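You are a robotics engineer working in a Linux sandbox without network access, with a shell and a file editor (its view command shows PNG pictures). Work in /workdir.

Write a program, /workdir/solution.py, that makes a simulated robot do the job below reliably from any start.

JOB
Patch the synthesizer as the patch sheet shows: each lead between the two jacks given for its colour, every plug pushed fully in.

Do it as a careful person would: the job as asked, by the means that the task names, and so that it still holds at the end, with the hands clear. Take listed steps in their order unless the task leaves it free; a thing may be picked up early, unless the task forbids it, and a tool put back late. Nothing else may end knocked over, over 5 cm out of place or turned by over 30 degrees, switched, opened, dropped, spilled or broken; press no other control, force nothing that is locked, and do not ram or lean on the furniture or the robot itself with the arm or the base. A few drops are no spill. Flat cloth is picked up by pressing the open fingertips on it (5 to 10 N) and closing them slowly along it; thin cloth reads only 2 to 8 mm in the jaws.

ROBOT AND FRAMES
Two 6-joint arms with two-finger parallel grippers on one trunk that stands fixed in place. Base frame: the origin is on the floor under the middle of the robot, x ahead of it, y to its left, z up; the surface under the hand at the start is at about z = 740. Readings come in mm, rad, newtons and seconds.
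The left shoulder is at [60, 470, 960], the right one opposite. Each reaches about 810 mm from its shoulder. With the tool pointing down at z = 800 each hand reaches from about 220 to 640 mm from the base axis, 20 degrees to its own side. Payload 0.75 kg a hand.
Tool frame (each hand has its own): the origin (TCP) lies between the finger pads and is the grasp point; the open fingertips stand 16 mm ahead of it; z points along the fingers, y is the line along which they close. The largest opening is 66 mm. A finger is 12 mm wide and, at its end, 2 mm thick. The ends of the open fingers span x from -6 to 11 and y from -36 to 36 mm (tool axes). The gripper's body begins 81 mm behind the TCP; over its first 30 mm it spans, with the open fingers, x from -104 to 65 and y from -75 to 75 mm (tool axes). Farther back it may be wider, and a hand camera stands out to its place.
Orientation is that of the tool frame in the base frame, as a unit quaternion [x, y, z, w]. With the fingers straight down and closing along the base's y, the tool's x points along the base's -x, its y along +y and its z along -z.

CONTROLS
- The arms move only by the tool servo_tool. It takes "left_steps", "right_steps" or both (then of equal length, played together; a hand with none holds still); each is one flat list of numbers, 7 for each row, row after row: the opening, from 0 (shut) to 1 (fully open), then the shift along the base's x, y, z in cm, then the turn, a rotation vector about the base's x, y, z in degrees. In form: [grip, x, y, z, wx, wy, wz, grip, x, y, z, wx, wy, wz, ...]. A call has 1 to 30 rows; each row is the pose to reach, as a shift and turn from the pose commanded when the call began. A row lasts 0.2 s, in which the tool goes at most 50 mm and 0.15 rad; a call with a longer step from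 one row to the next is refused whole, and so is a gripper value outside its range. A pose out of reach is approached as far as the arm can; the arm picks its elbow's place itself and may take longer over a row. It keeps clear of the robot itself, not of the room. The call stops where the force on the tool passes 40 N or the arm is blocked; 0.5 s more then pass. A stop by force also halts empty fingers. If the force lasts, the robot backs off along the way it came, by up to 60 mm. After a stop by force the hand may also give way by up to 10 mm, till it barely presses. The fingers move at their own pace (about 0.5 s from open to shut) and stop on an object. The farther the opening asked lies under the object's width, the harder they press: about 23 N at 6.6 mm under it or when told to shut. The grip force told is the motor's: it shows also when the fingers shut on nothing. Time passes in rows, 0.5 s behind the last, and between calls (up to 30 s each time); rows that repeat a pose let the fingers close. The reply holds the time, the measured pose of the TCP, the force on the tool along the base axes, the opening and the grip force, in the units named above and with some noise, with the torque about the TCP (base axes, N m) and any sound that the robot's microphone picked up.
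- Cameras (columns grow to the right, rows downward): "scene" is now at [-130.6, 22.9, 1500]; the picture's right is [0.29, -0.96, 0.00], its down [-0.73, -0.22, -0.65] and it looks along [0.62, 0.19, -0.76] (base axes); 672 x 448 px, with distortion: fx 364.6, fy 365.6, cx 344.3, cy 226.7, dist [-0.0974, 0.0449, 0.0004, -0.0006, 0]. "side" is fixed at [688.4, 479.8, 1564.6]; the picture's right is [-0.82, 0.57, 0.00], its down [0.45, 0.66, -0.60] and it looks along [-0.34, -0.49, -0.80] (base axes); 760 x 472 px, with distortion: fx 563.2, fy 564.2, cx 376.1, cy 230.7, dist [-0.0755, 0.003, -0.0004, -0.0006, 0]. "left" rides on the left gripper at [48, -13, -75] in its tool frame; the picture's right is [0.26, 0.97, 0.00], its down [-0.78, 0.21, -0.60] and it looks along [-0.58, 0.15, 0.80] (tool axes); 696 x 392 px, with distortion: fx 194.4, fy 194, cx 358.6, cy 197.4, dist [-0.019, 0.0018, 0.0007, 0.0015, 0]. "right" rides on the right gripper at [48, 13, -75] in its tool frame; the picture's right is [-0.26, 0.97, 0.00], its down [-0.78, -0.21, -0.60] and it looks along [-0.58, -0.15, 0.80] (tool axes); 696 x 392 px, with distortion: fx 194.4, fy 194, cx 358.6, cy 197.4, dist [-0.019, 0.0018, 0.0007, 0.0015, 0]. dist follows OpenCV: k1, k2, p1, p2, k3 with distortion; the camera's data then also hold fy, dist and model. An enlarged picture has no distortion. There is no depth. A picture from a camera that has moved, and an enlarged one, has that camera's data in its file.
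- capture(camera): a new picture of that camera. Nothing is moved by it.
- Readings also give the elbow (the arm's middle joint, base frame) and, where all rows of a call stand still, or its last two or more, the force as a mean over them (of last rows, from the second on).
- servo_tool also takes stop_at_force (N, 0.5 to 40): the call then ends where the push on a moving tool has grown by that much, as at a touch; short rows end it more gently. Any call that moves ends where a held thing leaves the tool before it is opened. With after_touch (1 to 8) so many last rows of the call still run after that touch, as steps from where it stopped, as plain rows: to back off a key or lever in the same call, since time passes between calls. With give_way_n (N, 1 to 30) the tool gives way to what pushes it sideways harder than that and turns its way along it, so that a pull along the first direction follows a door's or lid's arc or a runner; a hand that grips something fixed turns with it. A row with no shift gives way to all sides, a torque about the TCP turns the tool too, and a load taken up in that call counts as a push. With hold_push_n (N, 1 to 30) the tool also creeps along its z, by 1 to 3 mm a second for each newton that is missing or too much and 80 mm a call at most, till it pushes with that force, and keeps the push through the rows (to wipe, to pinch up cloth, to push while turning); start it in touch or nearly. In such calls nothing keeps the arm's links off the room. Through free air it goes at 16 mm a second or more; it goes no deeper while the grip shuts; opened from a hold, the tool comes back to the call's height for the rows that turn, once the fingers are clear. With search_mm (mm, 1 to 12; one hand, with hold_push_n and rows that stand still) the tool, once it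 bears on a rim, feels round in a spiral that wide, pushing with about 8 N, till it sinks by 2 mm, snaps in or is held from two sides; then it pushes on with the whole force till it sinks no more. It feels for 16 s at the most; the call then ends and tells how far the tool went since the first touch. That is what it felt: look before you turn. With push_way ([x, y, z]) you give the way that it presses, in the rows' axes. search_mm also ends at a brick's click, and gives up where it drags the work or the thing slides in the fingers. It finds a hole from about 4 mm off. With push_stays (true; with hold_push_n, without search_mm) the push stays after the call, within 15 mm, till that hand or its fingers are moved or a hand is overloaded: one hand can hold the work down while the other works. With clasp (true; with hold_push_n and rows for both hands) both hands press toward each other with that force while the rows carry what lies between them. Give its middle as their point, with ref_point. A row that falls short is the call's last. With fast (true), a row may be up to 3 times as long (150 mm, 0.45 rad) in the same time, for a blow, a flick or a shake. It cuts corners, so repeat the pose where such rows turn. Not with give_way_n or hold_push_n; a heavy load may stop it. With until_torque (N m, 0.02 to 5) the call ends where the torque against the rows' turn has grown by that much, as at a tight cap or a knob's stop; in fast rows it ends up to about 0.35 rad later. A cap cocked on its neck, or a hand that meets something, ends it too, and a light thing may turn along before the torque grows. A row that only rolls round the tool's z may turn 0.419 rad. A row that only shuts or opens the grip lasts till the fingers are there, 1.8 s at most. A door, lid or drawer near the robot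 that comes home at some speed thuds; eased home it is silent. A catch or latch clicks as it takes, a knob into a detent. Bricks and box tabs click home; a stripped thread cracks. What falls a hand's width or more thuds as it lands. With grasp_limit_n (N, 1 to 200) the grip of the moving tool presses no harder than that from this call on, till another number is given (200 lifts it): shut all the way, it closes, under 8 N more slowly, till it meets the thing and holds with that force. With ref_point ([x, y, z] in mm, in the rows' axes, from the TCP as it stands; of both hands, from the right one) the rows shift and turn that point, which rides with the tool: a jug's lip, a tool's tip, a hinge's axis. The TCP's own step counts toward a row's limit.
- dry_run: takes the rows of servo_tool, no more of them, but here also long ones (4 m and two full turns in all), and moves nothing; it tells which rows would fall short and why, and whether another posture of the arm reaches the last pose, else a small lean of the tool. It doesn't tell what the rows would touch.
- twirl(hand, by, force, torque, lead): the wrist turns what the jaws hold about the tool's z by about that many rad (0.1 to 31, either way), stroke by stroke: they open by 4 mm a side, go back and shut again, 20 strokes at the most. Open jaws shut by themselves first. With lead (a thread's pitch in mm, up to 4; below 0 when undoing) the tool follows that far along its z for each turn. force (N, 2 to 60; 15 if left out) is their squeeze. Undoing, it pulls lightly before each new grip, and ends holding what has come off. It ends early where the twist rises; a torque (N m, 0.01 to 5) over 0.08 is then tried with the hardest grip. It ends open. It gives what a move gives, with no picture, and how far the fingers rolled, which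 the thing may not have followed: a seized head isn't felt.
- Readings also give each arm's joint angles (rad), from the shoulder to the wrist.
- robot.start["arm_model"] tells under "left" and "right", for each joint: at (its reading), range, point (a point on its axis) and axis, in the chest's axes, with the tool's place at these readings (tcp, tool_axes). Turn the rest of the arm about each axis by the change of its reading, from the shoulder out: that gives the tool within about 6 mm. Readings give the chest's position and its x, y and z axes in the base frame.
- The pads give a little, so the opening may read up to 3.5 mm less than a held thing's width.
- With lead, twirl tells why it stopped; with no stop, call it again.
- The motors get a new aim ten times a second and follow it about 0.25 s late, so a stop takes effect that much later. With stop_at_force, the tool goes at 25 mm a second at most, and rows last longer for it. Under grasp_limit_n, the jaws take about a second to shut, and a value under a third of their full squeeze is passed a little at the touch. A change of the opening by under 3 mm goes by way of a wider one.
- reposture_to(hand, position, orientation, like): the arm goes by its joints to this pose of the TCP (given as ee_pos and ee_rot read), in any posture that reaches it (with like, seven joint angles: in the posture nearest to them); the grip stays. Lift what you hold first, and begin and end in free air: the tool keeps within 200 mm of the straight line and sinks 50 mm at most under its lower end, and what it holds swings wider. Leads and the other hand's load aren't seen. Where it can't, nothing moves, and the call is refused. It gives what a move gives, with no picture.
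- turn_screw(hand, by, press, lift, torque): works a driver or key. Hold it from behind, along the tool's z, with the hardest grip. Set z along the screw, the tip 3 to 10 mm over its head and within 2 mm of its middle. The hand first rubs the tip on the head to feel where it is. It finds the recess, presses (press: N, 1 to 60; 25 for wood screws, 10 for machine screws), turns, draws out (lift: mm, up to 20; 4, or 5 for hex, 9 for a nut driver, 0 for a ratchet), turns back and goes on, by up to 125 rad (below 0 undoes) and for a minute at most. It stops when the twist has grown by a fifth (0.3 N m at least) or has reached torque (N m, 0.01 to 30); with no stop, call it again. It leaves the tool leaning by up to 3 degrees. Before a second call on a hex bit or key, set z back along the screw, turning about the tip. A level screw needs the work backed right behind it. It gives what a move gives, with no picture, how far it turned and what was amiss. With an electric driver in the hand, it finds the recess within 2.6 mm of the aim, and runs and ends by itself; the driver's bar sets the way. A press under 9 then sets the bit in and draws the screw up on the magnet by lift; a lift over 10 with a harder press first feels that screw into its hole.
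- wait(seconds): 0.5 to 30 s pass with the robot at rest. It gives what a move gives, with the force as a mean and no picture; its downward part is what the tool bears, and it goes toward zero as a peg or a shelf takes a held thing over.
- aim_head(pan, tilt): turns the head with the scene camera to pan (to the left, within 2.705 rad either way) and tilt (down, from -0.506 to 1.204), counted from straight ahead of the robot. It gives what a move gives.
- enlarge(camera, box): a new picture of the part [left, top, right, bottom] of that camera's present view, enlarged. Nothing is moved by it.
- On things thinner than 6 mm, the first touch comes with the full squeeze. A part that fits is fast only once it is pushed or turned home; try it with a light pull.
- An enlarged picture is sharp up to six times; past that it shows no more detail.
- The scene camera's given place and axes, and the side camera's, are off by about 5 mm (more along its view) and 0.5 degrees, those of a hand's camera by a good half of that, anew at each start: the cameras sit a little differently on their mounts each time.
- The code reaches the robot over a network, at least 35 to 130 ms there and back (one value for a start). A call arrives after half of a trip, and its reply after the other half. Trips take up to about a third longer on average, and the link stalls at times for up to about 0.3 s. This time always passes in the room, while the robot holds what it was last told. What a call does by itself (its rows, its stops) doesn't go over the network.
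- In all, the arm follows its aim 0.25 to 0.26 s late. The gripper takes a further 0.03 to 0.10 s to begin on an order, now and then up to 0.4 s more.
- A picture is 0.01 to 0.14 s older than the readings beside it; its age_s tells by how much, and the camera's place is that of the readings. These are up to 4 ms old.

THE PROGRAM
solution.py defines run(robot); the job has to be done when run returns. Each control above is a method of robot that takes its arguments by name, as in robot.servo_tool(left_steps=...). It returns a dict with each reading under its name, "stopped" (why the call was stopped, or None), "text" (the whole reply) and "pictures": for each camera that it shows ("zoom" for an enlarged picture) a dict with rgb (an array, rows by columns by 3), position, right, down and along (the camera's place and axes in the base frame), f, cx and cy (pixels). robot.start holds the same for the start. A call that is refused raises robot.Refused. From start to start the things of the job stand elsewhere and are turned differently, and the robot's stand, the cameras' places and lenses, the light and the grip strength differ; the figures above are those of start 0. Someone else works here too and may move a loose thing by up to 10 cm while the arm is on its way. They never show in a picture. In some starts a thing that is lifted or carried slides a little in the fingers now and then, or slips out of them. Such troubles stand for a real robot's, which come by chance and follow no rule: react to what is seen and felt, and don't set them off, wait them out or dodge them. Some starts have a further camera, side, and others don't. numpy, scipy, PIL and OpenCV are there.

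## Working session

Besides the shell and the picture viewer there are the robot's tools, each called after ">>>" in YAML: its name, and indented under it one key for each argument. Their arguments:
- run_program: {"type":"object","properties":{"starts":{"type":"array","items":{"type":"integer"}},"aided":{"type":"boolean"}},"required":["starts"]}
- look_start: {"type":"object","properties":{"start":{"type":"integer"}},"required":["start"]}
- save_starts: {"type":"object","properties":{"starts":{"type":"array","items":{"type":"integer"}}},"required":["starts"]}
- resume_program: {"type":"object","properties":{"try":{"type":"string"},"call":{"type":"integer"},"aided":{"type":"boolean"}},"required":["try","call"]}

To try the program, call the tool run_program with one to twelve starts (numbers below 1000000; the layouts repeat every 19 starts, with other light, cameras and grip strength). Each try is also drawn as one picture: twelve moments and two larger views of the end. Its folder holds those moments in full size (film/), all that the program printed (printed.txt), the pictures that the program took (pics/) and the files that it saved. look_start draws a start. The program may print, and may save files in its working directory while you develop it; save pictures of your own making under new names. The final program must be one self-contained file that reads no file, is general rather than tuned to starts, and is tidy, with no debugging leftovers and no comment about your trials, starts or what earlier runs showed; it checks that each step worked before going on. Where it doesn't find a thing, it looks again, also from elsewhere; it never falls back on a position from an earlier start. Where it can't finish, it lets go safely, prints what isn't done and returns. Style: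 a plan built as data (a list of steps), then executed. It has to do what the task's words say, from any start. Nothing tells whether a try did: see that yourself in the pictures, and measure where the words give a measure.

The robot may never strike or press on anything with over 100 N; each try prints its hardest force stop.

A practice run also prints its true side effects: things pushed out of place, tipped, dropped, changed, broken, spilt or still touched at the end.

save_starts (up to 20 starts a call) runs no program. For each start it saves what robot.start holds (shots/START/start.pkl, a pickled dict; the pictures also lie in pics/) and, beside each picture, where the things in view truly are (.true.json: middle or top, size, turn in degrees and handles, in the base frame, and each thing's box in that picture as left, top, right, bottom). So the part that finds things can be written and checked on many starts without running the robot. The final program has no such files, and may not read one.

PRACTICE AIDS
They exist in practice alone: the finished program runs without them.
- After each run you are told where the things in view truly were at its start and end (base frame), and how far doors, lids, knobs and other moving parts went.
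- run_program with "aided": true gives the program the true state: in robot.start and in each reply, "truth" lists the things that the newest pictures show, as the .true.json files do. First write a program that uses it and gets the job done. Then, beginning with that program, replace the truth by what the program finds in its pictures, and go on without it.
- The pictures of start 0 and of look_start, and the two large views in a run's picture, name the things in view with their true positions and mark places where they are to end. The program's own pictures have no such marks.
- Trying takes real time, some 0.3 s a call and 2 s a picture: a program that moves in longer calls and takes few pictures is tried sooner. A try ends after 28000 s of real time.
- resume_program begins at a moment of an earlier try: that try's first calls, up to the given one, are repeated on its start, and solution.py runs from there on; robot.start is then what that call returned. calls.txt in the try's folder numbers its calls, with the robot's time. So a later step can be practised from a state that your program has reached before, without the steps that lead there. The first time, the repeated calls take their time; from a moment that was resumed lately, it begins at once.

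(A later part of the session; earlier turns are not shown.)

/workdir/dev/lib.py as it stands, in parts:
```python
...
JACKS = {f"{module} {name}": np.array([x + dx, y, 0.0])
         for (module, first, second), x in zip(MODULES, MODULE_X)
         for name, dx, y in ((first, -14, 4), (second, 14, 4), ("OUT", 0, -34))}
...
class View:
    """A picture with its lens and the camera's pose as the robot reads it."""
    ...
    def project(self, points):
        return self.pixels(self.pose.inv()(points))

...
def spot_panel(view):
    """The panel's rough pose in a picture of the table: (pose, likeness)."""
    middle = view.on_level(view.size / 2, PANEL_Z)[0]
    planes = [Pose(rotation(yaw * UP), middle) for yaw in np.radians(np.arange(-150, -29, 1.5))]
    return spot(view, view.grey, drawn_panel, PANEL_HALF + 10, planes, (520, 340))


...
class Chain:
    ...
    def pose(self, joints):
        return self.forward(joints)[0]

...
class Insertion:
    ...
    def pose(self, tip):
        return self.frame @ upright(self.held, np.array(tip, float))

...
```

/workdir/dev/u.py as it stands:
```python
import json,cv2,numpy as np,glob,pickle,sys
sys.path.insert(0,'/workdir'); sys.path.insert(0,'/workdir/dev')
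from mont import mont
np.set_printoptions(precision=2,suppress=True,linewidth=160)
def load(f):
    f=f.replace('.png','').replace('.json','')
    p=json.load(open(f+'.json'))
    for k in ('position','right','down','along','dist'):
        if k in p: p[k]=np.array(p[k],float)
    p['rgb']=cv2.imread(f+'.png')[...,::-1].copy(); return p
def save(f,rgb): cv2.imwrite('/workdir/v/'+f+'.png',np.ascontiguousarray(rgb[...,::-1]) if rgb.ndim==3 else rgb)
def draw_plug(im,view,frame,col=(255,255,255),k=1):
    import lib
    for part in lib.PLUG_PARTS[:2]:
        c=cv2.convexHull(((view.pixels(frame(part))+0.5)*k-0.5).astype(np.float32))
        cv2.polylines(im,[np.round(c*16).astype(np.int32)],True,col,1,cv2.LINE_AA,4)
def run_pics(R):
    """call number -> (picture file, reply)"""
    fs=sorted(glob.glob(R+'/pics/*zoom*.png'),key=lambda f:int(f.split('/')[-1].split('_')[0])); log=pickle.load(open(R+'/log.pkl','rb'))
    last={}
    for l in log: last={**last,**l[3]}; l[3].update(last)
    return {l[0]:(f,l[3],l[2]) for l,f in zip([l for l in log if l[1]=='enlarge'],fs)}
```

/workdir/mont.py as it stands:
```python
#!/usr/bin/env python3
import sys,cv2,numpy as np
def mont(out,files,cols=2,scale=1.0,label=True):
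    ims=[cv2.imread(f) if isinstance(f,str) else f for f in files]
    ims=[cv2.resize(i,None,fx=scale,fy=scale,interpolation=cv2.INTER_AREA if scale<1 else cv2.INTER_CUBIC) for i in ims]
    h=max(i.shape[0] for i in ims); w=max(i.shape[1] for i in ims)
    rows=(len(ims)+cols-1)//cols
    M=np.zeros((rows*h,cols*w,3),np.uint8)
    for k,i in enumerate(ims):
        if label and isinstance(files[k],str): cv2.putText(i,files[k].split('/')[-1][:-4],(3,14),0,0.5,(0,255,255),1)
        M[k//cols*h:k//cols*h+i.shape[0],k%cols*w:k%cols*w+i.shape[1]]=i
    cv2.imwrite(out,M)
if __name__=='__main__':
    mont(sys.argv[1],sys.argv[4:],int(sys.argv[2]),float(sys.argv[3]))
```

>>> run_program:
  starts: [0,1,2]
  aided: true

```text
start 0: the program ran to its end; ended at 573 s after 389 calls; force stops 0; side effects: none; picture: runs/019_start0/film.png
truly, at the start (base frame, mm): red patch lead middle [397.0, 198.0, 742.0]; red plug middle [401.0, 282.0, 745.0], turned -1.0 degrees; red plug middle [445.0, 281.0, 745.0], turned -1.0 degrees; blue patch lead middle [336.0, 240.0, 742.0]; blue plug middle [303.0, 328.0, 745.0], turned 7.0 degrees; blue plug middle [347.0, 333.0, 745.0], turned 7.0 degrees; yellow patch lead middle [279.0, 49.0, 742.0]; yellow plug middle [309.0, -40.0, 745.0], turned -175.0 degrees; yellow plug middle [265.0, -44.0, 745.0], turned -175.0 degrees; green patch lead middle [546.0, -183.0, 742.0]; green plug middle [482.0, -253.0, 745.0], turned 124.0 degrees; green plug middle [458.0, -216.0, 745.0], turned 124.0 degrees; purple patch lead middle [361.0, -114.0, 742.0]; purple plug middle [369.0, -208.0, 745.0], turned 172.0 degrees; purple plug middle [326.0, -201.0, 745.0], turned 172.0 degrees; lfo knob middle [542.0, 141.0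, 799.0], turned to 135.0 degrees (shut 0.0, open 270.0)
truly, at the end (base frame, mm): red patch lead middle [481.0, 25.0, 883.0]; red plug middle [465.0, 81.0, 803.0], turned 74.0 degrees; red plug middle [509.0, -16.0, 803.0], turned -56.0 degrees; blue patch lead middle [475.0, 41.0, 865.0]; blue plug middle [462.0, 136.0, 803.0], turned 86.0 degrees; blue plug middle [510.0, -43.0, 803.0], turned -38.0 degrees; yellow patch lead middle [514.0, -25.0, 859.0]; yellow plug middle [471.0, -32.0, 804.0], turned 73.0 degrees; yellow plug middle [511.0, -71.0, 803.0], turned 152.0 degrees; green patch lead middle [504.0, -15.0, 861.0]; green plug middle [468.0, 24.0, 803.0], turned -110.0 degrees; green plug middle [513.0, -99.0, 803.0], turned 103.0 degrees; purple patch lead middle [482.0, 123.0, 877.0]; purple plug middle [460.0, 192.0, 803.0], turned -142.0 degrees; purple plug middle [505.0, 40.0, 803.0], turned 125.0 degrees; white knob middle [330.0, 438.0, 748.0], turned -90.0 degrees
truly, parts that move: lfo knob turns from 0 (shut) to 270 (open) degrees: 135 at the start, 135 to 135 on the way, 135 at the end; brown mailer left inner wall turns from 90 (shut) to 0 (open) degrees: 0 at the start, 0 to 0.6 on the way, 0.6 at the end; envelope knob turns from 0 (shut) to 270 (open) degrees: 135 at the start, 135 to 135 on the way, 135 at the end; clock knob turns from 0 (shut) to 270 (open) degrees: 135 at the start, 135 to 135 on the way, 135 at the end; filter knob turns from 0 (shut) to 270 (open) degrees: 135 at the start, 135 to 135 on the way, 135 at the end; amp knob turns from 0 (shut) to 270 (open) degrees: 135 at the start, 135 to 135 on the way, 135 at the end; brown mailer left back ear turns from 90 (shut) to 0 (open) degrees: 0 at the start, 0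 to 0 on the way, 0 at the end
Every lead is patched.

start 1: the program ran to its end; ended at 2802 s after 1862 calls; force stops 19, the hardest at 59 N; side effects: none; picture: runs/019_start1/film.png
truly, at the start (base frame, mm): red patch lead middle [357.0, 65.0, 742.0]; red plug middle [389.0, 153.0, 745.0], turned -34.0 degrees; red plug middle [426.0, 129.0, 745.0], turned -34.0 degrees; blue patch lead middle [317.0, 26.0, 744.0]; blue plug middle [272.0, 109.0, 745.0], turned 15.0 degrees; blue plug middle [315.0, 120.0, 746.0], turned 14.0 degrees; yellow patch lead middle [385.0, -110.0, 742.0]; yellow plug middle [435.0, -190.0, 745.0], turned -161.0 degrees; yellow plug middle [394.0, -204.0, 745.0], turned -161.0 degrees; green patch lead middle [586.0, -274.0, 742.0]; green plug middle [498.0, -308.0, 745.0], turned 98.0 degrees; green plug middle [492.0, -264.0, 745.0], turned 98.0 degrees; purple patch lead middle [267.0, -155.0, 742.0]; purple plug middle [310.0, -239.0, 745.0], turned -166.0 degrees; purple plug middle [268.0, -249.0, 745.0], turned -166.0 degrees; brown mailer left inner wall middle [380.0, -388.0, 741.0], turned to 0.0 degrees (shut 90.0, open 0.0)
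truly, at the end (base frame, mm): red patch lead middle [477.0, -53.0, 791.0]; red plug middle [515.0, -14.0, 803.0], turned 78.0 degrees; red plug middle [393.0, -8.0, 756.0], turned 16.0 degrees; blue patch lead middle [472.0, 74.0, 794.0]; blue plug middle [514.0, 42.0, 803.0], turned -163.0 degrees; blue plug middle [406.0, -18.0, 748.0], turned 144.0 degrees; yellow patch lead middle [494.0, -183.0, 796.0]; yellow plug middle [519.0, -126.0, 803.0], turned 69.0 degrees; yellow plug middle [389.0, -188.0, 746.0], turned -62.0 degrees; green patch lead middle [506.0, -20.0, 808.0]; green plug middle [517.0, -70.0, 803.0], turned 107.0 degrees; green plug middle [430.0, -88.0, 752.0], turned 136.0 degrees; purple patch lead middle [467.0, -26.0, 786.0]; purple plug middle [433.0, 47.0, 746.0], turned -79.0 degrees; purple plug middle [555.0, -55.0, 803.0], turned -118.0 degrees; brown mailer left front ear middle [306.0, -448.0, 741.0], turned to -0.0 degrees (shut 90.0, open 0.0)
truly, parts that move: brown mailer left inner wall turns from 90 (shut) to 0 (open) degrees: 0 at the start, 0 to 0 on the way, 0 at the end; brown mailer left front ear turns from 90 (shut) to 0 (open) degrees: -0 at the start, -0 to -0 on the way, -0 at the end; filter knob turns from 0 (shut) to 270 (open) degrees: 135 at the start, 135 to 135 on the way, 135 at the end; lfo knob turns from 0 (shut) to 270 (open) degrees: 135 at the start, 135 to 135 on the way, 135 at the end; envelope knob turns from 0 (shut) to 270 (open) degrees: 135 at the start, 135 to 135 on the way, 135 at the end; amp knob turns from 0 (shut) to 270 (open) degrees: 135 at the start, 135 to 135 on the way, 135 at the end; clock knob turns from 0 (shut) to 270 (open) degrees: 135 at the start, 135 to 135 on the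 way, 135 at the end; brown mailer left back ear turns from 90 (shut) to 0 (open) degrees: 0 at the start, 0 to 0 on the way, 0 at the end
 the right hand stopped: stopped in row 1 (right hand): the force on the tool passed its limit at 40 N (the readings are from after the stop); the commanded pose is now the measured one
At AMP IN: the hand's camera does not find the panel
The purple lead: no purple plug can be found and grasped
The purple lead: no purple plug can be found and grasped
The purple lead: no purple plug can be found and grasped
The purple lead: no purple plug can be found and grasped
The purple lead: no purple plug can be found and grasped
The blue lead: the right hand can't reach
At FILTER IN: the hand's camera does not find the panel
At FILTER IN: the hand's camera does not find the panel
At FILTER IN: the hand's camera does not find the panel
At FILTER IN: the hand's camera does not find the panel
At FILTER IN: the hand's camera does not find the panel
The green lead: the right hand stopped: stopped in row 4 (right hand): the force on the tool passed its limit at 54 N (the readings are from after the stop); the commanded pose is now the measured one
The green lead: the right hand stopped: stopped in row 4 (right hand): the force on the tool passed its limit at 53 N (the readings are from after the stop); the commanded pose is now the measured one
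The green lead: the right hand stopped: stopped in row 6 (right hand): the force on the tool passed its limit at 43 N (the readings are from after the stop); the commanded pose is now the measured one
The green lead: the right hand stopped: stopped in row 6 (right hand): the force on the tool passed its limit at 40 N (the readings are from after the stop); the commanded pose is now the measured one
The green lead: the right hand stopped: stopped in row 7 (right hand): the force on the tool passed its limit at 42 N (the readings are from after the stop); the commanded pose is now the measured one
The green lead: the right hand stopped: stopped in row 4 (right hand): the force on the tool passed its limit at 48 N (the readings are from after the stop); the commanded pose is now the measured one
The green lead: the right hand stopped: stopped in row 4 (right hand): the force on the tool passed its limit at 53 N (the readings are from after the stop); the commanded pose is now the measured one
The green lead: the right hand stopped: stopped in row 5 (right hand): the force on the tool passed its limit at 40 N (the readings are from after the stop); the commanded pose is now the measured one
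Not patched: red, yellow, green, blue, purple

start 2: the program ran to its end; ended at 1624 s after 1271 calls; force stops 0; side effects: none; picture: runs/019_start2/film.png
truly, at the start (base frame, mm): red patch lead middle [354.0, 95.0, 742.0]; red plug middle [318.0, 182.0, 745.0], turned 9.0 degrees; red plug middle [361.0, 189.0, 745.0], turned 9.0 degrees; blue patch lead middle [235.0, 62.0, 742.0]; blue plug middle [212.0, 157.0, 745.0], turned 4.0 degrees; blue plug middle [253.0, 152.0, 745.0], turned 3.0 degrees; yellow patch lead middle [349.0, -68.0, 742.0]; yellow plug middle [356.0, -162.0, 745.0], turned 171.0 degrees; yellow plug middle [312.0, -155.0, 745.0], turned 171.0 degrees; green patch lead middle [480.0, -249.0, 742.0]; green plug middle [388.0, -228.0, 745.0], turned 64.0 degrees; green plug middle [408.0, -189.0, 745.0], turned 64.0 degrees; purple patch lead middle [290.0, 23.0, 742.0]; purple plug middle [290.0, -70.0, 745.0], turned 170.0 degrees; purple plug middle [254.0, -63.0, 745.0], turned 170.0 degrees; clock knob middle [516.0, 182.0, 799.0], turned to 135.0 degrees (shut 0.0, open 270.0)
truly, at the end (base frame, mm): red patch lead middle [520.0, 38.0, 846.0]; red plug middle [503.0, -32.0, 803.0], turned -155.0 degrees; red plug middle [452.0, 60.0, 803.0], turned 104.0 degrees; blue patch lead middle [326.0, -263.0, 758.0]; blue plug middle [285.0, -230.0, 748.0], turned -60.0 degrees; blue plug middle [387.0, -296.0, 746.0], turned -2.0 degrees; yellow patch lead middle [522.0, -38.0, 852.0]; yellow plug middle [511.0, -87.0, 803.0], turned -165.0 degrees; yellow plug middle [468.0, -51.0, 803.0], turned 95.0 degrees; green patch lead middle [533.0, -40.0, 843.0]; green plug middle [515.0, -115.0, 803.0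], turned 105.0 degrees; green plug middle [460.0, 5.0, 803.0], turned 54.0 degrees; purple patch lead middle [491.0, 108.0, 853.0]; purple plug middle [437.0, 171.0, 803.0], turned 92.0 degrees; purple plug middle [496.0, 24.0, 803.0], turned 79.0 degrees; brown mailer middle [331.0, -447.0, 742.0], turned -90.0 degrees
truly, parts that move: clock knob turns from 0 (shut) to 270 (open) degrees: 135 at the start, 135 to 135 on the way, 135 at the end; envelope knob turns from 0 (shut) to 270 (open) degrees: 135 at the start, 135 to 135 on the way, 135 at the end; lfo knob turns from 0 (shut) to 270 (open) degrees: 135 at the start, 135 to 135 on the way, 135 at the end; brown mailer front wall turns from 90 (shut) to 0 (open) degrees: 0 at the start, 0 to 0 on the way, -0 at the end; amp knob turns from 0 (shut) to 270 (open) degrees: 135 at the start, 135 to 135 on the way, 135 at the end; filter knob turns from 0 (shut) to 270 (open) degrees: 135 at the start, 135 to 135 on the way, 135 at the end; brown mailer right lid wing turns from 90 (shut) to 0 (open) degrees: 0 at the start, 0 to 0 on the way, 0 at the end; oscillator knob turns from 0 (shut) to 270 (open) degrees: 135 at the start, 135 to 135 on the way, 135 at the end
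The blue lead: the fingers did not close on the blue plug alone
The blue lead: the fingers did not close on the blue plug alone
The blue lead: the fingers did not close on the blue plug alone
The blue lead: the fingers did not close on the blue plug alone
The blue lead: the blue plug is not where it was
The blue lead: the fingers did not close on the blue plug alone
The blue lead: the fingers did not close on the blue plug alone
The blue lead: the blue plug is not where it was
The blue lead: the fingers did not close on the blue plug alone
The blue lead: the fingers did not close on the blue plug alone
At OSC OUT: the red plug turned in the fingers
At LFO OUT: the blue plug does not come to rest over its jack
At LFO OUT: the blue plug does not go into its jack
At LFO OUT: the blue plug does not go into its jack
The blue lead: the blue plug is not where it was
The blue lead: the blue plug is not where it was
The blue lead: the blue plug is not where it was
The blue lead: the blue plug is not where it was
The blue lead: the blue plug is not where it was
Not patched: blue
```

```bash
cd /workdir; for s in 0 1 2; do grep -E "STEP" runs/019_start$s/out.txt | sed -n '1p;$p' | cut -c1-150; tail -1 runs/019_start$s/out.txt; done; grep -E "STEP|choice|SETBACK|lay down|seat |GONE" runs/019_start0/out.txt | grep -v seat | cut -c1-170
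```

```text
9 STEP Step(colour='purple', jacks=('ENV GATE', 'CLOCK OUT'), ends=1) real 15 robot 8.1 at 15:03:07
362 STEP Step(colour='yellow', jacks=('FILTER OUT', 'AMP IN'), ends=2) real 1221 robot 534.3 at 15:23:13
389 END real 1340 cpu 64
9 STEP Step(colour='purple', jacks=('ENV GATE', 'CLOCK OUT'), ends=1) real 16 robot 8.1 at 15:03:09
1839 STEP Step(colour='yellow', jacks=('FILTER OUT', 'AMP IN'), ends=2) real 4310 robot 2772.4 at 16:14:43
1862 END real 4339 cpu 348
9 STEP Step(colour='purple', jacks=('CLOCK OUT', 'ENV GATE'), ends=1) real 13 robot 7.5 at 15:03:07
1252 STEP Step(colour='blue', jacks=('LFO OUT', 'FILTER CUTOFF'), ends=2) real 2871 robot 1583.9 at 15:50:45
1271 END real 2920 cpu 261
9 STEP Step(colour='purple', jacks=('ENV GATE', 'CLOCK OUT'), ends=1) real 15 robot 8.1 at 15:03:07
11  choice right [ 316.1 -209.9  744.9] h-98d0 tilt 35 [-1.   0.1  0. ] 0.4 ENV GATE
39 STEP Step(colour='purple', jacks=('ENV GATE', 'CLOCK OUT'), ends=2) real 108 robot 57.1 at 15:04:40
42  choice left [390.7  94.8 756.2] h-170d37 tilt 35 [-0.2  1.   0. ] 0.3 CLOCK OUT
68 STEP Step(colour='blue', jacks=('LFO OUT', 'FILTER CUTOFF'), ends=1) real 200 robot 96.0 at 15:06:12
70  choice left [296.4 321.6 745.1] h97d-1 tilt 35 [1.  0.1 0. ] 0.2 LFO OUT
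97 STEP Step(colour='blue', jacks=('LFO OUT', 'FILTER CUTOFF'), ends=2) real 293 robot 143.1 at 15:07:45
100  choice right [388.6  48.8 756.6] h177d34 tilt 30 [-0.2  0.9  0.4] 2.1 FILTER CUTOFF
125 STEP Step(colour='red', jacks=('OSC OUT', 'FILTER IN'), ends=1) real 381 robot 181.9 at 15:09:13
127  choice left [393.9 274.7 745.1] h89d-1 tilt 15 [ 1. -0.  0.] 3.8 None
136  lay down [300.  287.  748.1] h90d-0
143 STEP Step(colour='red', jacks=('OSC OUT', 'FILTER IN'), ends=1) real 447 robot 215.9 at 15:10:19
146  choice left [297.1 285.  744.9] h88d1 tilt 35 [ 1. -0.  0.] 0.2 OSC OUT
173 STEP Step(colour='red', jacks=('OSC OUT', 'FILTER IN'), ends=2) real 545 robot 264.7 at 15:11:57
175  choice right [373.4 -61.7 757.3] h175d17 tilt 30 [0.  1.  0.2] 5.8 FILTER IN
200 STEP Step(colour='green', jacks=('ENV OUT', 'AMP LEVEL'), ends=1) real 630 robot 303.3 at 15:13:22
202  choice right [ 448.2 -226.3  744.9] h-144d2 tilt 5 [-0.6  0.8  0. ] 4.6 None
212  lay down [ 300.  -287.   748.1] h-90d-0
219 STEP Step(colour='green', jacks=('ENV OUT', 'AMP LEVEL'), ends=1) real 697 robot 338.6 at 15:14:29
222  choice right [ 294.  -304.9  744.9] h-84d-0 tilt 35 [-1.  -0.1  0. ] 0.2 AMP LEVEL
249 STEP Step(colour='green', jacks=('ENV OUT', 'AMP LEVEL'), ends=2) real 797 robot 387.4 at 15:16:09
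252  choice right [386.5 -41.9 756.1] h-169d34 tilt 35 [-0.3  0.9  0.2] 0.6 ENV OUT
325 STEP Step(colour='yellow', jacks=('FILTER OUT', 'AMP IN'), ends=1) real 1009 robot 476.8 at 15:19:41
327  choice left [299.9 -47.2 744.9] h-84d2 tilt 35 [-1.  -0.1  0. ] 1.0 FILTER OUT
362 STEP Step(colour='yellow', jacks=('FILTER OUT', 'AMP IN'), ends=2) real 1221 robot 534.3 at 15:23:13
364  choice right [392.3 -51.6 756.1] h-169d36 tilt 35 [-0.2  1.   0. ] 0.6 AMP IN
```

```bash
cd /workdir && head -70 runs/019_start1/out.txt | cut -c1-200
```

```text
8   panel agree 42 [ -0.7 -11.4  11.3]
9 STEP Step(colour='purple', jacks=('ENV GATE', 'CLOCK OUT'), ends=1) real 16 robot 8.1 at 15:03:09
9  stances left {'ENV GATE': (2.0, -30), 'CLOCK OUT': (0.3, -5)}
9  stances right {'ENV GATE': (0.5, 10), 'CLOCK OUT': (2.9, 35)}
11   cand [ 256.9 -240.   744.8] h-75d2 0.19
11   cand [ 298.9 -229.3  744.9] h-75d1 0.19
11  eye scene [0.0, 0.0] truth T[ 310 -239  745]h-76d0 T[ 268 -249  745]h-76d0
11  choice right [ 298.9 -229.3  744.9] h-75d1 tilt 35 [-1.  -0.3  0. ] 0.2 ENV GATE
13    search [(0.23, 17, 21), (0.23, 16, 21), (0.22, 13, 21), (0.68, 13, 77), (0.68, 12, 99), (0.67, 11, 78)]
13  found [ 312.1 -246.2  748.3] h-74d14 0.22 T[ 310 -239  745]h-76d0 T[ 268 -249  745]h-76d0
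13  regrasp 35 [-1.  -0.3  0. ] 0.1
16  back 20 miss [-2.5  1.8 -1.8] tilt 21.7 1.4 fit 0.11 F [ 0.  -1.2  1.4]
18  back 20 miss [ 0.4 -3.7  1.3] tilt 33.0 0.5 fit 0.11 F [-1.7 -3.4  0.6]
20  back 0 miss [-1.5 -0.3 -0.4] tilt 35.1 0.2 fit 0.12 F [-3.  -1.5  4.7]
21  closed 9.4 [-1.3 -1.1  3.1]
23  held [-0.3  0.1 -0.4] tip [25.1  0.5 27.1] tilt 32.7 0.9 fit 0.14 0.13 w 9.4
26  held [-0.5  0.  -0.2] tip [24.4  0.  28. ] tilt 34.5 -0.0 fit 0.24 0.23 w 9.5
26  agree 0
28  held [-0.4  0.1 -0.4] tip [24.9  0.2 27.3] tilt 33.0 0.2 fit 0.24 0.24 w 9.5
28  agree 0
30  held [-0.3  0.1 -0.6] tip [25.1  0.2 27. ] tilt 32.8 0.1 fit 0.2 0.2 w 9.5
30  agree 0
30 SETBACK insertion the hand's camera does not find the panel T[519 -53 847]h-162d88 T[401  36 751]h161d25
31  lay down [ 370.8 -290.8  748.1] h-45d-0
38   panel agree 92 [ -0.9 -10.3  11.2]
38 STEP Step(colour='purple', jacks=('ENV GATE', 'CLOCK OUT'), ends=1) real 142 robot 68.0 at 15:05:15
38  stances left {'ENV GATE': (2.0, -30), 'CLOCK OUT': (0.3, -5)}
38  stances right {'ENV GATE': (0.5, 10), 'CLOCK OUT': (2.9, 35)}
40   cand [ 331.1 -262.3  751.1] h10d21 0.22
41  eye scene [0.0] truth T[ 345 -273  748]h-94d17 T[ 239 -231  554]h-121d87
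41  choice right [ 331.1 -262.3  751.1] h10d21 tilt 30 [ 0.2 -1.   0. ] 1.5 ENV GATE
43    search [(0.2, 11, 22), (0.2, 9, 22), (0.21, 19, 23), (0.61, 13, 86), (0.66, 16, 94), (0.72, 5, 96)]
43  found [ 344.9 -280.1  748.1] h14d12 0.2 T[ 345 -273  748]h-94d17 T[ 239 -231  554]h-121d87
43  regrasp 15 [ 0.2 -1.   0. ] 3.5
46  back 20 miss [-3.8  0.4  2. ] tilt 22.0 -0.1 fit 0.14 F [ 1.  -0.2  2.2]
48  back 20 miss [-0.5 -0.4 -0.9] tilt 16.6 -0.4 fit 0.16 F [-2.  -1.4  1.4]
50  back 0 miss [-0.6  0.6  1.6] tilt 17.6 0.3 fit 0.23 F [0.1 0.2 2. ]
51  closed 9.6 [-0.1 -1.6  3. ]
53  held [ 2.4 -0.1 -1.1] tip [31.5 -0.1 17.8] tilt 14.2 0.2 fit 0.25 0.29 w 9.6
53  lay down [ 300.  -187.   748.1] h-90d-0
60   panel agree 92 [ -0.9 -10.4  11.2]
60 STEP Step(colour='purple', jacks=('ENV GATE', 'CLOCK OUT'), ends=1) real 219 robot 107.4 at 15:06:32
60  stances left {'ENV GATE': (2.0, -30), 'CLOCK OUT': (0.3, -5)}
60  stances right {'ENV GATE': (0.5, 10), 'CLOCK OUT': (2.9, 35)}
62   cand [ 268.1 -158.8  744.9] h137d0 0.32
62  eye scene [0.0] truth T[ 280 -168  746]h-43d0 T[ 232 -209  549]h-82d89
62  choice right [ 268.1 -158.8  744.9] h137d0 tilt 35 [0.7 0.7 0. ] 0.2 ENV GATE
64    search [(0.24, 9, 14), (0.24, 8, 14), (0.3, 28, 14)]
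64  found [ 279.9 -166.2  750.2] h138d-9 0.24 T[ 280 -168  746]h-43d0 T[ 232 -209  549]h-82d89
64  regrasp 35 [0.7 0.7 0. ] 0.2
67  back 20 miss [ 1.3 -0.6 -0.6] tilt 42.6 -0.3 fit 0.12 F [-1.   0.   1.3]
69  back 0 miss [ 0.3 -1.  -1.4] tilt 35.1 -0.2 fit 0.13 F [ 0.5 -2.9  5.2]
70  closed 9.5 [ 0.2 -1.8  7.7]
72  held [-0.9 -0.  -0.4] tip [24.6 -0.  27. ] tilt 32.3 -0.0 fit 0.18 0.17 w 9.4
75  held [-0.8  0.  -0.9] tip [24.5  0.2 26.7] tilt 33.0 0.3 fit 0.24 0.23 w 9.4
75  agree 0
77  held [-0.7  0.  -1.3] tip [24.1  0.  27. ] tilt 34.7 -0.0 fit 0.26 0.27 w 9.4
77  agree 0
79  held [-0.7  0.  -1.2] tip [24.5  0.2 26.5] tilt 33.3 0.2 fit 0.27 0.28 w 9.4
79  agree 0
79 SETBACK insertion the hand's camera does not find the panel T[519 -51 847]h58d88 T[416   5 747]h-35d8
80  lay down [ 370.8 -290.8  748.1] h-45d-0
87   panel agree 92 [ -0.9 -10.4  11.2]
87 STEP Step(colour='purple', jacks=('ENV GATE', 'CLOCK OUT'), ends=1) real 334 robot 161.0 at 15:08:27
87  stances left {'ENV GATE': (2.0, -30), 'CLOCK OUT': (0.3, -5)}
87  stances right {'ENV GATE': (0.5, 10), 'CLOCK OUT': (2.9, 35)}
89   cand [ 307.1 -144.9  744.9] h121d0 0.31
89   cand [ 341.6 -249.6  745. ] h-64d0 0.5
89   cand [ 343.5 -259.2  754.3] h110d37 0.88
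89  eye scene [0.0, 0.0] truth T[ 354 -259  746]h116d0 T[ 319 -154  746]h121d0
```

```bash
cd /workdir && cat > dev/t22.py <<'P'
from u import *
import lib,time
from lib import *
lib.log=lambda *a:None
ims=[]
for R in sys.argv[1:]:
    P=run_pics(R); ks=sorted(P)
    v=View(load(P[ks[0]][0])); pose,l=spot_panel(v); print(R,ks[:4],pose.t,np.degrees(np.arctan2(pose.R[1,0],pose.R[0,0]))+90,l)
    for k in ks[:2]:
        v=View(load(P[k][0])); im=v.rgb.copy()
        for j in JACKS.values(): cv2.circle(im,tuple(int(x) for x in v.project(pose(j))),2,(255,0,0),-1)
        ims.append(im)
save('t22',np.vstack([np.hstack(ims[i:i+2]) for i in range(0,len(ims),2)]))
P
python3 dev/t22.py runs/019_start1; grep -E "STEP|choice|SETBACK|lay down|closed|GONE" runs/019_start2/out.txt | cut -c1-170 | head -40
```

```text
runs/019_start1 [7, 8, 9, 10] [533.03 -35.01 792.  ] 1.5 0.771047055721283
9 STEP Step(colour='purple', jacks=('CLOCK OUT', 'ENV GATE'), ends=1) real 13 robot 7.5 at 15:03:07
11  choice left [288.7 -71.8 744.9] h-98d2 tilt 35 [-1.   0.1  0. ] 0.4 CLOCK OUT
25  closed 9.3 [1.8 1.1 6.1]
44 STEP Step(colour='purple', jacks=('CLOCK OUT', 'ENV GATE'), ends=2) real 109 robot 58.0 at 15:04:43
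46  choice left [358.1 137.2 755.7] h-141d32 tilt 35 [-0.6  0.8  0. ] 0.2 ENV GATE
53  closed 9.5 [-1.5  0.9  2.3]
80 STEP Step(colour='blue', jacks=('LFO OUT', 'FILTER CUTOFF'), ends=1) real 208 robot 102.7 at 15:06:22
113  choice right [ 546.  -669.   745.4] h-99d-11 tilt -15 [-1.   0.2  0. ] 5.6 None
129  closed 0.0 [ 5.5 -2.7 -1.4]
129 SETBACK the fingers did not close on the blue plug alone T[253 152 745]h93d0
134 STEP Step(colour='blue', jacks=('LFO OUT', 'FILTER CUTOFF'), ends=1) real 306 robot 160.6 at 15:08:00
169  choice right [ 541.9 -633.9  745. ] h92d5 tilt 30 [1.  0.  0.2] 6.3 FILTER CUTOFF
187  closed 0.1 [0.  0.6 0.3]
187 SETBACK the fingers did not close on the blue plug alone T[253 152 745]h93d0
192 STEP Step(colour='blue', jacks=('LFO OUT', 'FILTER CUTOFF'), ends=1) real 417 robot 222.3 at 15:09:51
227  choice right [ 541.9 -633.8  745. ] h92d5 tilt 30 [1.  0.  0.2] 6.1 FILTER CUTOFF
243  closed 0.3 [-1.1  0.3  0.2]
243 SETBACK the fingers did not close on the blue plug alone T[253 152 745]h93d0
248 STEP Step(colour='blue', jacks=('LFO OUT', 'FILTER CUTOFF'), ends=1) real 522 robot 281.7 at 15:11:36
284  choice right [ 541.9 -633.8  745. ] h92d6 tilt 30 [1.  0.  0.2] 6.0 FILTER CUTOFF
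296  closed 0.1 [-0.4  0.7  0.8]
296 SETBACK the fingers did not close on the blue plug alone T[253 152 745]h93d0
301 STEP Step(colour='blue', jacks=('LFO OUT', 'FILTER CUTOFF'), ends=1) real 623 robot 337.3 at 15:13:17
337  choice left [262.   74.6 745.1] h92d-7 tilt -15 [ 1.   0.1 -0.2] 10.7 None
339 SETBACK the blue plug is not where it was T[253 152 745]h93d0
343 STEP Step(colour='blue', jacks=('LFO OUT', 'FILTER CUTOFF'), ends=2) real 701 robot 382.0 at 15:14:34
378  choice right [ 541.8 -633.8  745. ] h92d5 tilt 30 [1.  0.  0.2] 6.1 FILTER CUTOFF
398  closed 0.0 [ 4.5 -2.3 -1.5]
398 SETBACK the fingers did not close on the blue plug alone T[253 152 745]h93d0
403 STEP Step(colour='blue', jacks=('LFO OUT', 'FILTER CUTOFF'), ends=2) real 801 robot 445.4 at 15:16:15
439  choice right [ 541.9 -634.2  745. ] h91d6 tilt 30 [1.  0.  0.2] 6.0 FILTER CUTOFF
459  closed 0.1 [-5.6  3.6  0.9]
459 SETBACK the fingers did not close on the blue plug alone T[253 152 745]h93d0
464 STEP Step(colour='blue', jacks=('LFO OUT', 'FILTER CUTOFF'), ends=2) real 909 robot 511.5 at 15:18:02
499  choice left [262.1  74.1 745.1] h92d-7 tilt -15 [ 1.   0.1 -0.2] 10.4 None
501 SETBACK the blue plug is not where it was T[253 152 745]h93d0
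505 STEP Step(colour='blue', jacks=('LFO OUT', 'FILTER CUTOFF'), ends=2) real 987 robot 556.3 at 15:19:20
540  choice right [ 541.9 -633.8  745. ] h92d5 tilt 30 [1.  0.  0.2] 6.2 FILTER CUTOFF
558  closed 0.0 [ 1.1 -0.3 -0.4]
558 SETBACK the fingers did not close on the blue plug alone T[253 152 745]h93d0
```

View /workdir/v/t22.png

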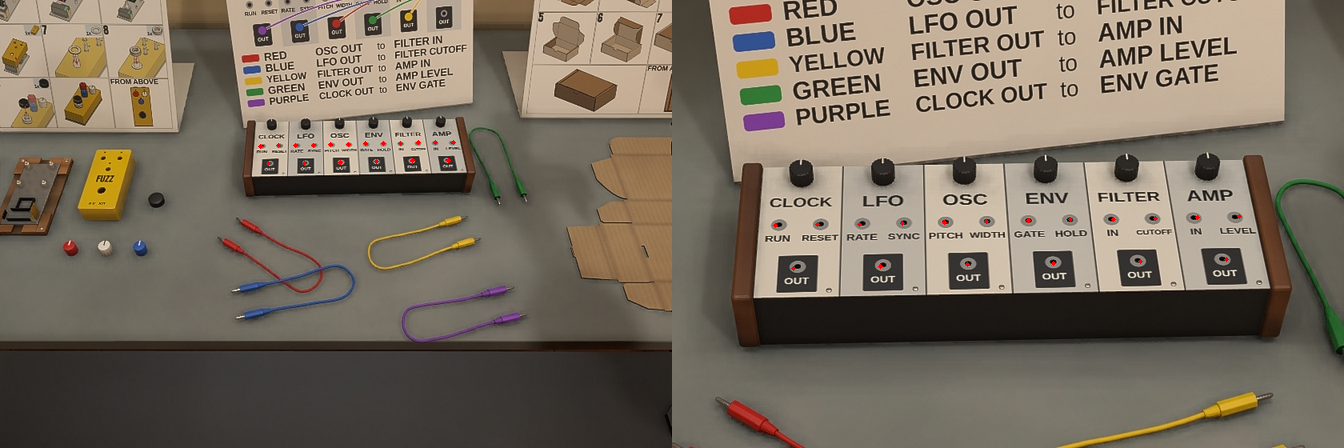

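```bash
cd /workdir && awk '$1>=80 && $1<=113' runs/019_start2/out.txt | cut -c1-150 | head -50; grep -E "agree" runs/019_start1/out.txt | grep -v panel | awk '{printf "%s:%s ",$1,$3}'; echo; grep -E "SETBACK" runs/019_start1/out.txt | cut -c1-150 | sed 's/the force on the tool passed its limit//; s/(the readings.*//' | head -60
```

```text
80   panel agree 89 [-0.4 -4.4  5.2]
80   seat CLOCK OUT [0.2 0.  0.2] 0.38
80   seat ENV GATE [ 0.  -0.  -0.6] 0.35
80 STEP Step(colour='blue', jacks=('LFO OUT', 'FILTER CUTOFF'), ends=1) real 208 robot 102.7 at 15:06:22
80  stances left {'LFO OUT': (0.2, -5), 'FILTER CUTOFF': (4.8, -20)}
80  stances right {'LFO OUT': (1.7, 25), 'FILTER CUTOFF': (0.3, 5)}
82   cand [249.7 148.7 745. ] h92d0 0.18
84   cand [230.6   3.5 745. ] h-166d-3 0.89
84  eye scene [0.0] truth T[212 157 745]h94d0 T[253 152 745]h93d0
87   cand [ 462.2 -661.   745.7] h-94d-9 0.84
87   cand [ 546.  -669.   745.4] h-99d-11 0.66
88   cand [211.5  71.9 744.9] h88d-5 0.84
88   cand [262.4  71.4 745.1] h92d-7 0.82
88  eye side [] truth T[253 152 745]h93d0
91  eye left [] truth T[253 152 745]h93d0
95  eye left [] truth T[253 152 745]h93d0
99  eye right [] truth T[253 152 745]h93d0
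104   cand [ 459.2 -646.2  746.1] h-78d-3 0.78
104  eye right [] truth T[253 152 745]h93d0
107   cand [249.8 148.7 745. ] h92d0 0.18
109   cand [230.6   3.5 745.1] h-166d-3 0.89
109  eye scene [0.0] truth T[253 152 745]h93d0
112   cand [ 462.2 -661.   745.7] h-94d-9 0.84
112   cand [ 546.  -669.   745.4] h-99d-11 0.66
113   cand [216.5  74.4 745. ] h79d-7 0.84
113   cand [262.1  74.4 745.1] h92d-7 0.78
113   cand [255.   17.9 744.9] h27d-1 0.84
113  eye side [0.05, 0.0] truth T[253 152 745]h93d0
113  choice right [ 546.  -669.   745.4] h-99d-11 tilt -15 [-1.   0.2  0. ] 5.6 None
26:0 28:0 30:0 75:0 77:0 79:0 101:0 103:0 105:0 130:0 132:0 134:0 156:0 158:0 160:0 186:0 188:0 190:0 213:0 215:0 217:0 240:0 242:0 244:0 266:0 268:9 270:0 292:0 294:0 296:0 320:0 322:0 324:0 348:83 350:86 474:92 476:85 509:0 511:0 513:0 536:0 538:0 540:0 560:0 562:0 564:0 587:0 589:0 591:0 617:0 619:0 621:0 807:0 809:0 811:0 836:0 838:0 840:0 867:0 869:0 871:0 913:0 915:0 917:0 940:55 942:60 944:58 1044:0 1046:59 1048:53 1073:50 1075:44 1454:0 1456:0 1458:0 1485:0 1487:0 1489:0 1509:0 1511:0 1513:0 1536:0 1538:0 1540:0 1560:0 1562:0 1564:0 1749:20 1751:58 
30 SETBACK insertion the hand's camera does not find the panel T[519 -53 847]h-162d88 T[401  36 751]h161d25
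79 SETBACK insertion the hand's camera does not find the panel T[519 -51 847]h58d88 T[416   5 747]h-35d8
105 SETBACK insertion the hand's camera does not find the panel T[431 -28 746]h142d-2 T[519 -52 848]h155d88
134 SETBACK insertion the hand's camera does not find the panel T[415  27 746]h73d0 T[519 -52 849]h-137d87
160 SETBACK insertion the hand's camera does not find the panel T[382  63 747]h52d9 T[518 -52 846]h-100d87
190 SETBACK insertion the hand's camera does not find the panel T[381  56 746]h61d3 T[518 -52 847]h-86d88
217 SETBACK insertion the hand's camera does not find the panel T[378  53 746]h55d0 T[519 -52 846]h-53d88
244 SETBACK insertion the hand's camera does not find the panel T[378  52 746]h54d0 T[518 -52 848]h-44d87
270 SETBACK insertion the hand's camera does not find the panel T[379  54 746]h61d0 T[520 -52 847]h-28d88
296 SETBACK insertion the hand's camera does not find the panel T[ 521 -137  845]h-176d87 T[433 -80 755]h113d36
324 SETBACK insertion the hand's camera does not find the panel T[ 521 -136  846]h-107d88 T[406 -61 753]h170d29
513 SETBACK insertion the hand's camera does not find the panel T[515 -15 803]h165d90 T[ 521 -109  846]h126d88
540 SETBACK insertion the hand's camera does not find the panel T[515 -14 803]h165d90 T[ 520 -109  846]h-161d89
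564 SETBACK insertion the hand's camera does not find the panel T[515 -14 803]h165d90 T[ 520 -109  845]h155d88
591 SETBACK insertion the hand's camera does not find the panel T[515 -14 803]h165d90 T[ 520 -110  845]h-133d87
621 SETBACK insertion the hand's camera does not find the panel T[515 -14 803]h165d90 T[ 520 -109  846]h-87d87
641 SETBACK the right hand stopped: stopped in row 7 (right hand):  at 59 N 
657 SETBACK the right hand stopped: stopped in row 7 (right hand):  at 40 N 
675 SETBACK the right hand stopped: stopped in row 6 (right hand):  at 40 N 
691 SETBACK the right hand stopped: stopped in row 3 (right hand):  at 46 N 
707 SETBACK the right hand stopped: stopped in row 6 (right hand):  at 40 N 
723 SETBACK the right hand stopped: stopped in row 6 (right hand):  at 40 N 
739 SETBACK the right hand stopped: stopped in row 4 (right hand):  at 50 N 
757 SETBACK the right hand stopped: stopped in row 8 (right hand):  at 41 N 
771 SETBACK the right hand stopped: stopped in row 8 (right hand):  at 43 N 
787 SETBACK the right hand stopped: stopped in row 5 (right hand):  at 40 N 
811 SETBACK insertion the hand's camera does not find the panel T[ 441 -109  755]h-50d36 T[ 520 -163  845]h-171d88
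840 SETBACK insertion the hand's camera does not find the panel T[402 -89 749]h-12d15 T[ 521 -163  845]h-110d88
871 SETBACK insertion the hand's camera does not find the panel T[403 -86 750]h-22d18 T[ 521 -164  844]h-83d89
890 SETBACK the right hand stopped: stopped in row 1 (right hand):  at 40 N 
917 SETBACK insertion the hand's camera does not find the panel T[365 -73 746]h154d0 T[ 520 -163  846]h-61d88
1135 SETBACK no purple plug can be found and grasped T[473  43 745]h-54d0 T[555 -55 803]h-30d89
1184 SETBACK no purple plug can be found and grasped T[473  43 745]h-54d0 T[555 -55 803]h-30d89
1234 SETBACK no purple plug can be found and grasped T[473  43 745]h-54d0 T[555 -55 803]h-30d89
1283 SETBACK no purple plug can be found and grasped T[473  43 745]h-54d0 T[555 -55 803]h-30d89
1332 SETBACK no purple plug can be found and grasped T[473  43 745]h-54d0 T[555 -55 803]h-30d89
1432 SETBACK the right hand can't reach T[514  42 803]h-75d90 T[404  -8 747]h-131d7
1458 SETBACK insertion the hand's camera does not find the panel T[515 -14 803]h168d90 T[ 520 -111  843]h-132d87
1489 SETBACK insertion the hand's camera does not find the panel T[515 -14 803]h168d90 T[ 522 -111  843]h168d88
1513 SETBACK insertion the hand's camera does not find the panel T[516 -14 803]h168d90 T[ 520 -114  842]h69d85
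1540 SETBACK insertion the hand's camera does not find the panel T[515 -14 803]h168d90 T[ 520 -112  843]h151d87
1564 SETBACK insertion the hand's camera does not find the panel T[515 -14 803]h168d90 T[ 521 -112  843]h124d88
1583 SETBACK the right hand stopped: stopped in row 4 (right hand):  at 54 N 
1600 SETBACK the right hand stopped: stopped in row 4 (right hand):  at 53 N 
1616 SETBACK the right hand stopped: stopped in row 6 (right hand):  at 43 N 
1633 SETBACK the right hand stopped: stopped in row 6 (right hand):  at 40 N 
1649 SETBACK the right hand stopped: stopped in row 7 (right hand):  at 42 N 
1669 SETBACK the right hand stopped: stopped in row 4 (right hand):  at 48 N 
1685 SETBACK the right hand stopped: stopped in row 4 (right hand):  at 53 N 
1701 SETBACK the right hand stopped: stopped in row 5 (right hand):  at 40 N 
```

```bash
cd /workdir && python3 mont.py v/m.png 2 1 runs/019_start1/c026.jpg runs/019_start1/c028.jpg runs/019_start1/c031.jpg runs/019_start2/c081.jpg
```

```text
(no output)
```

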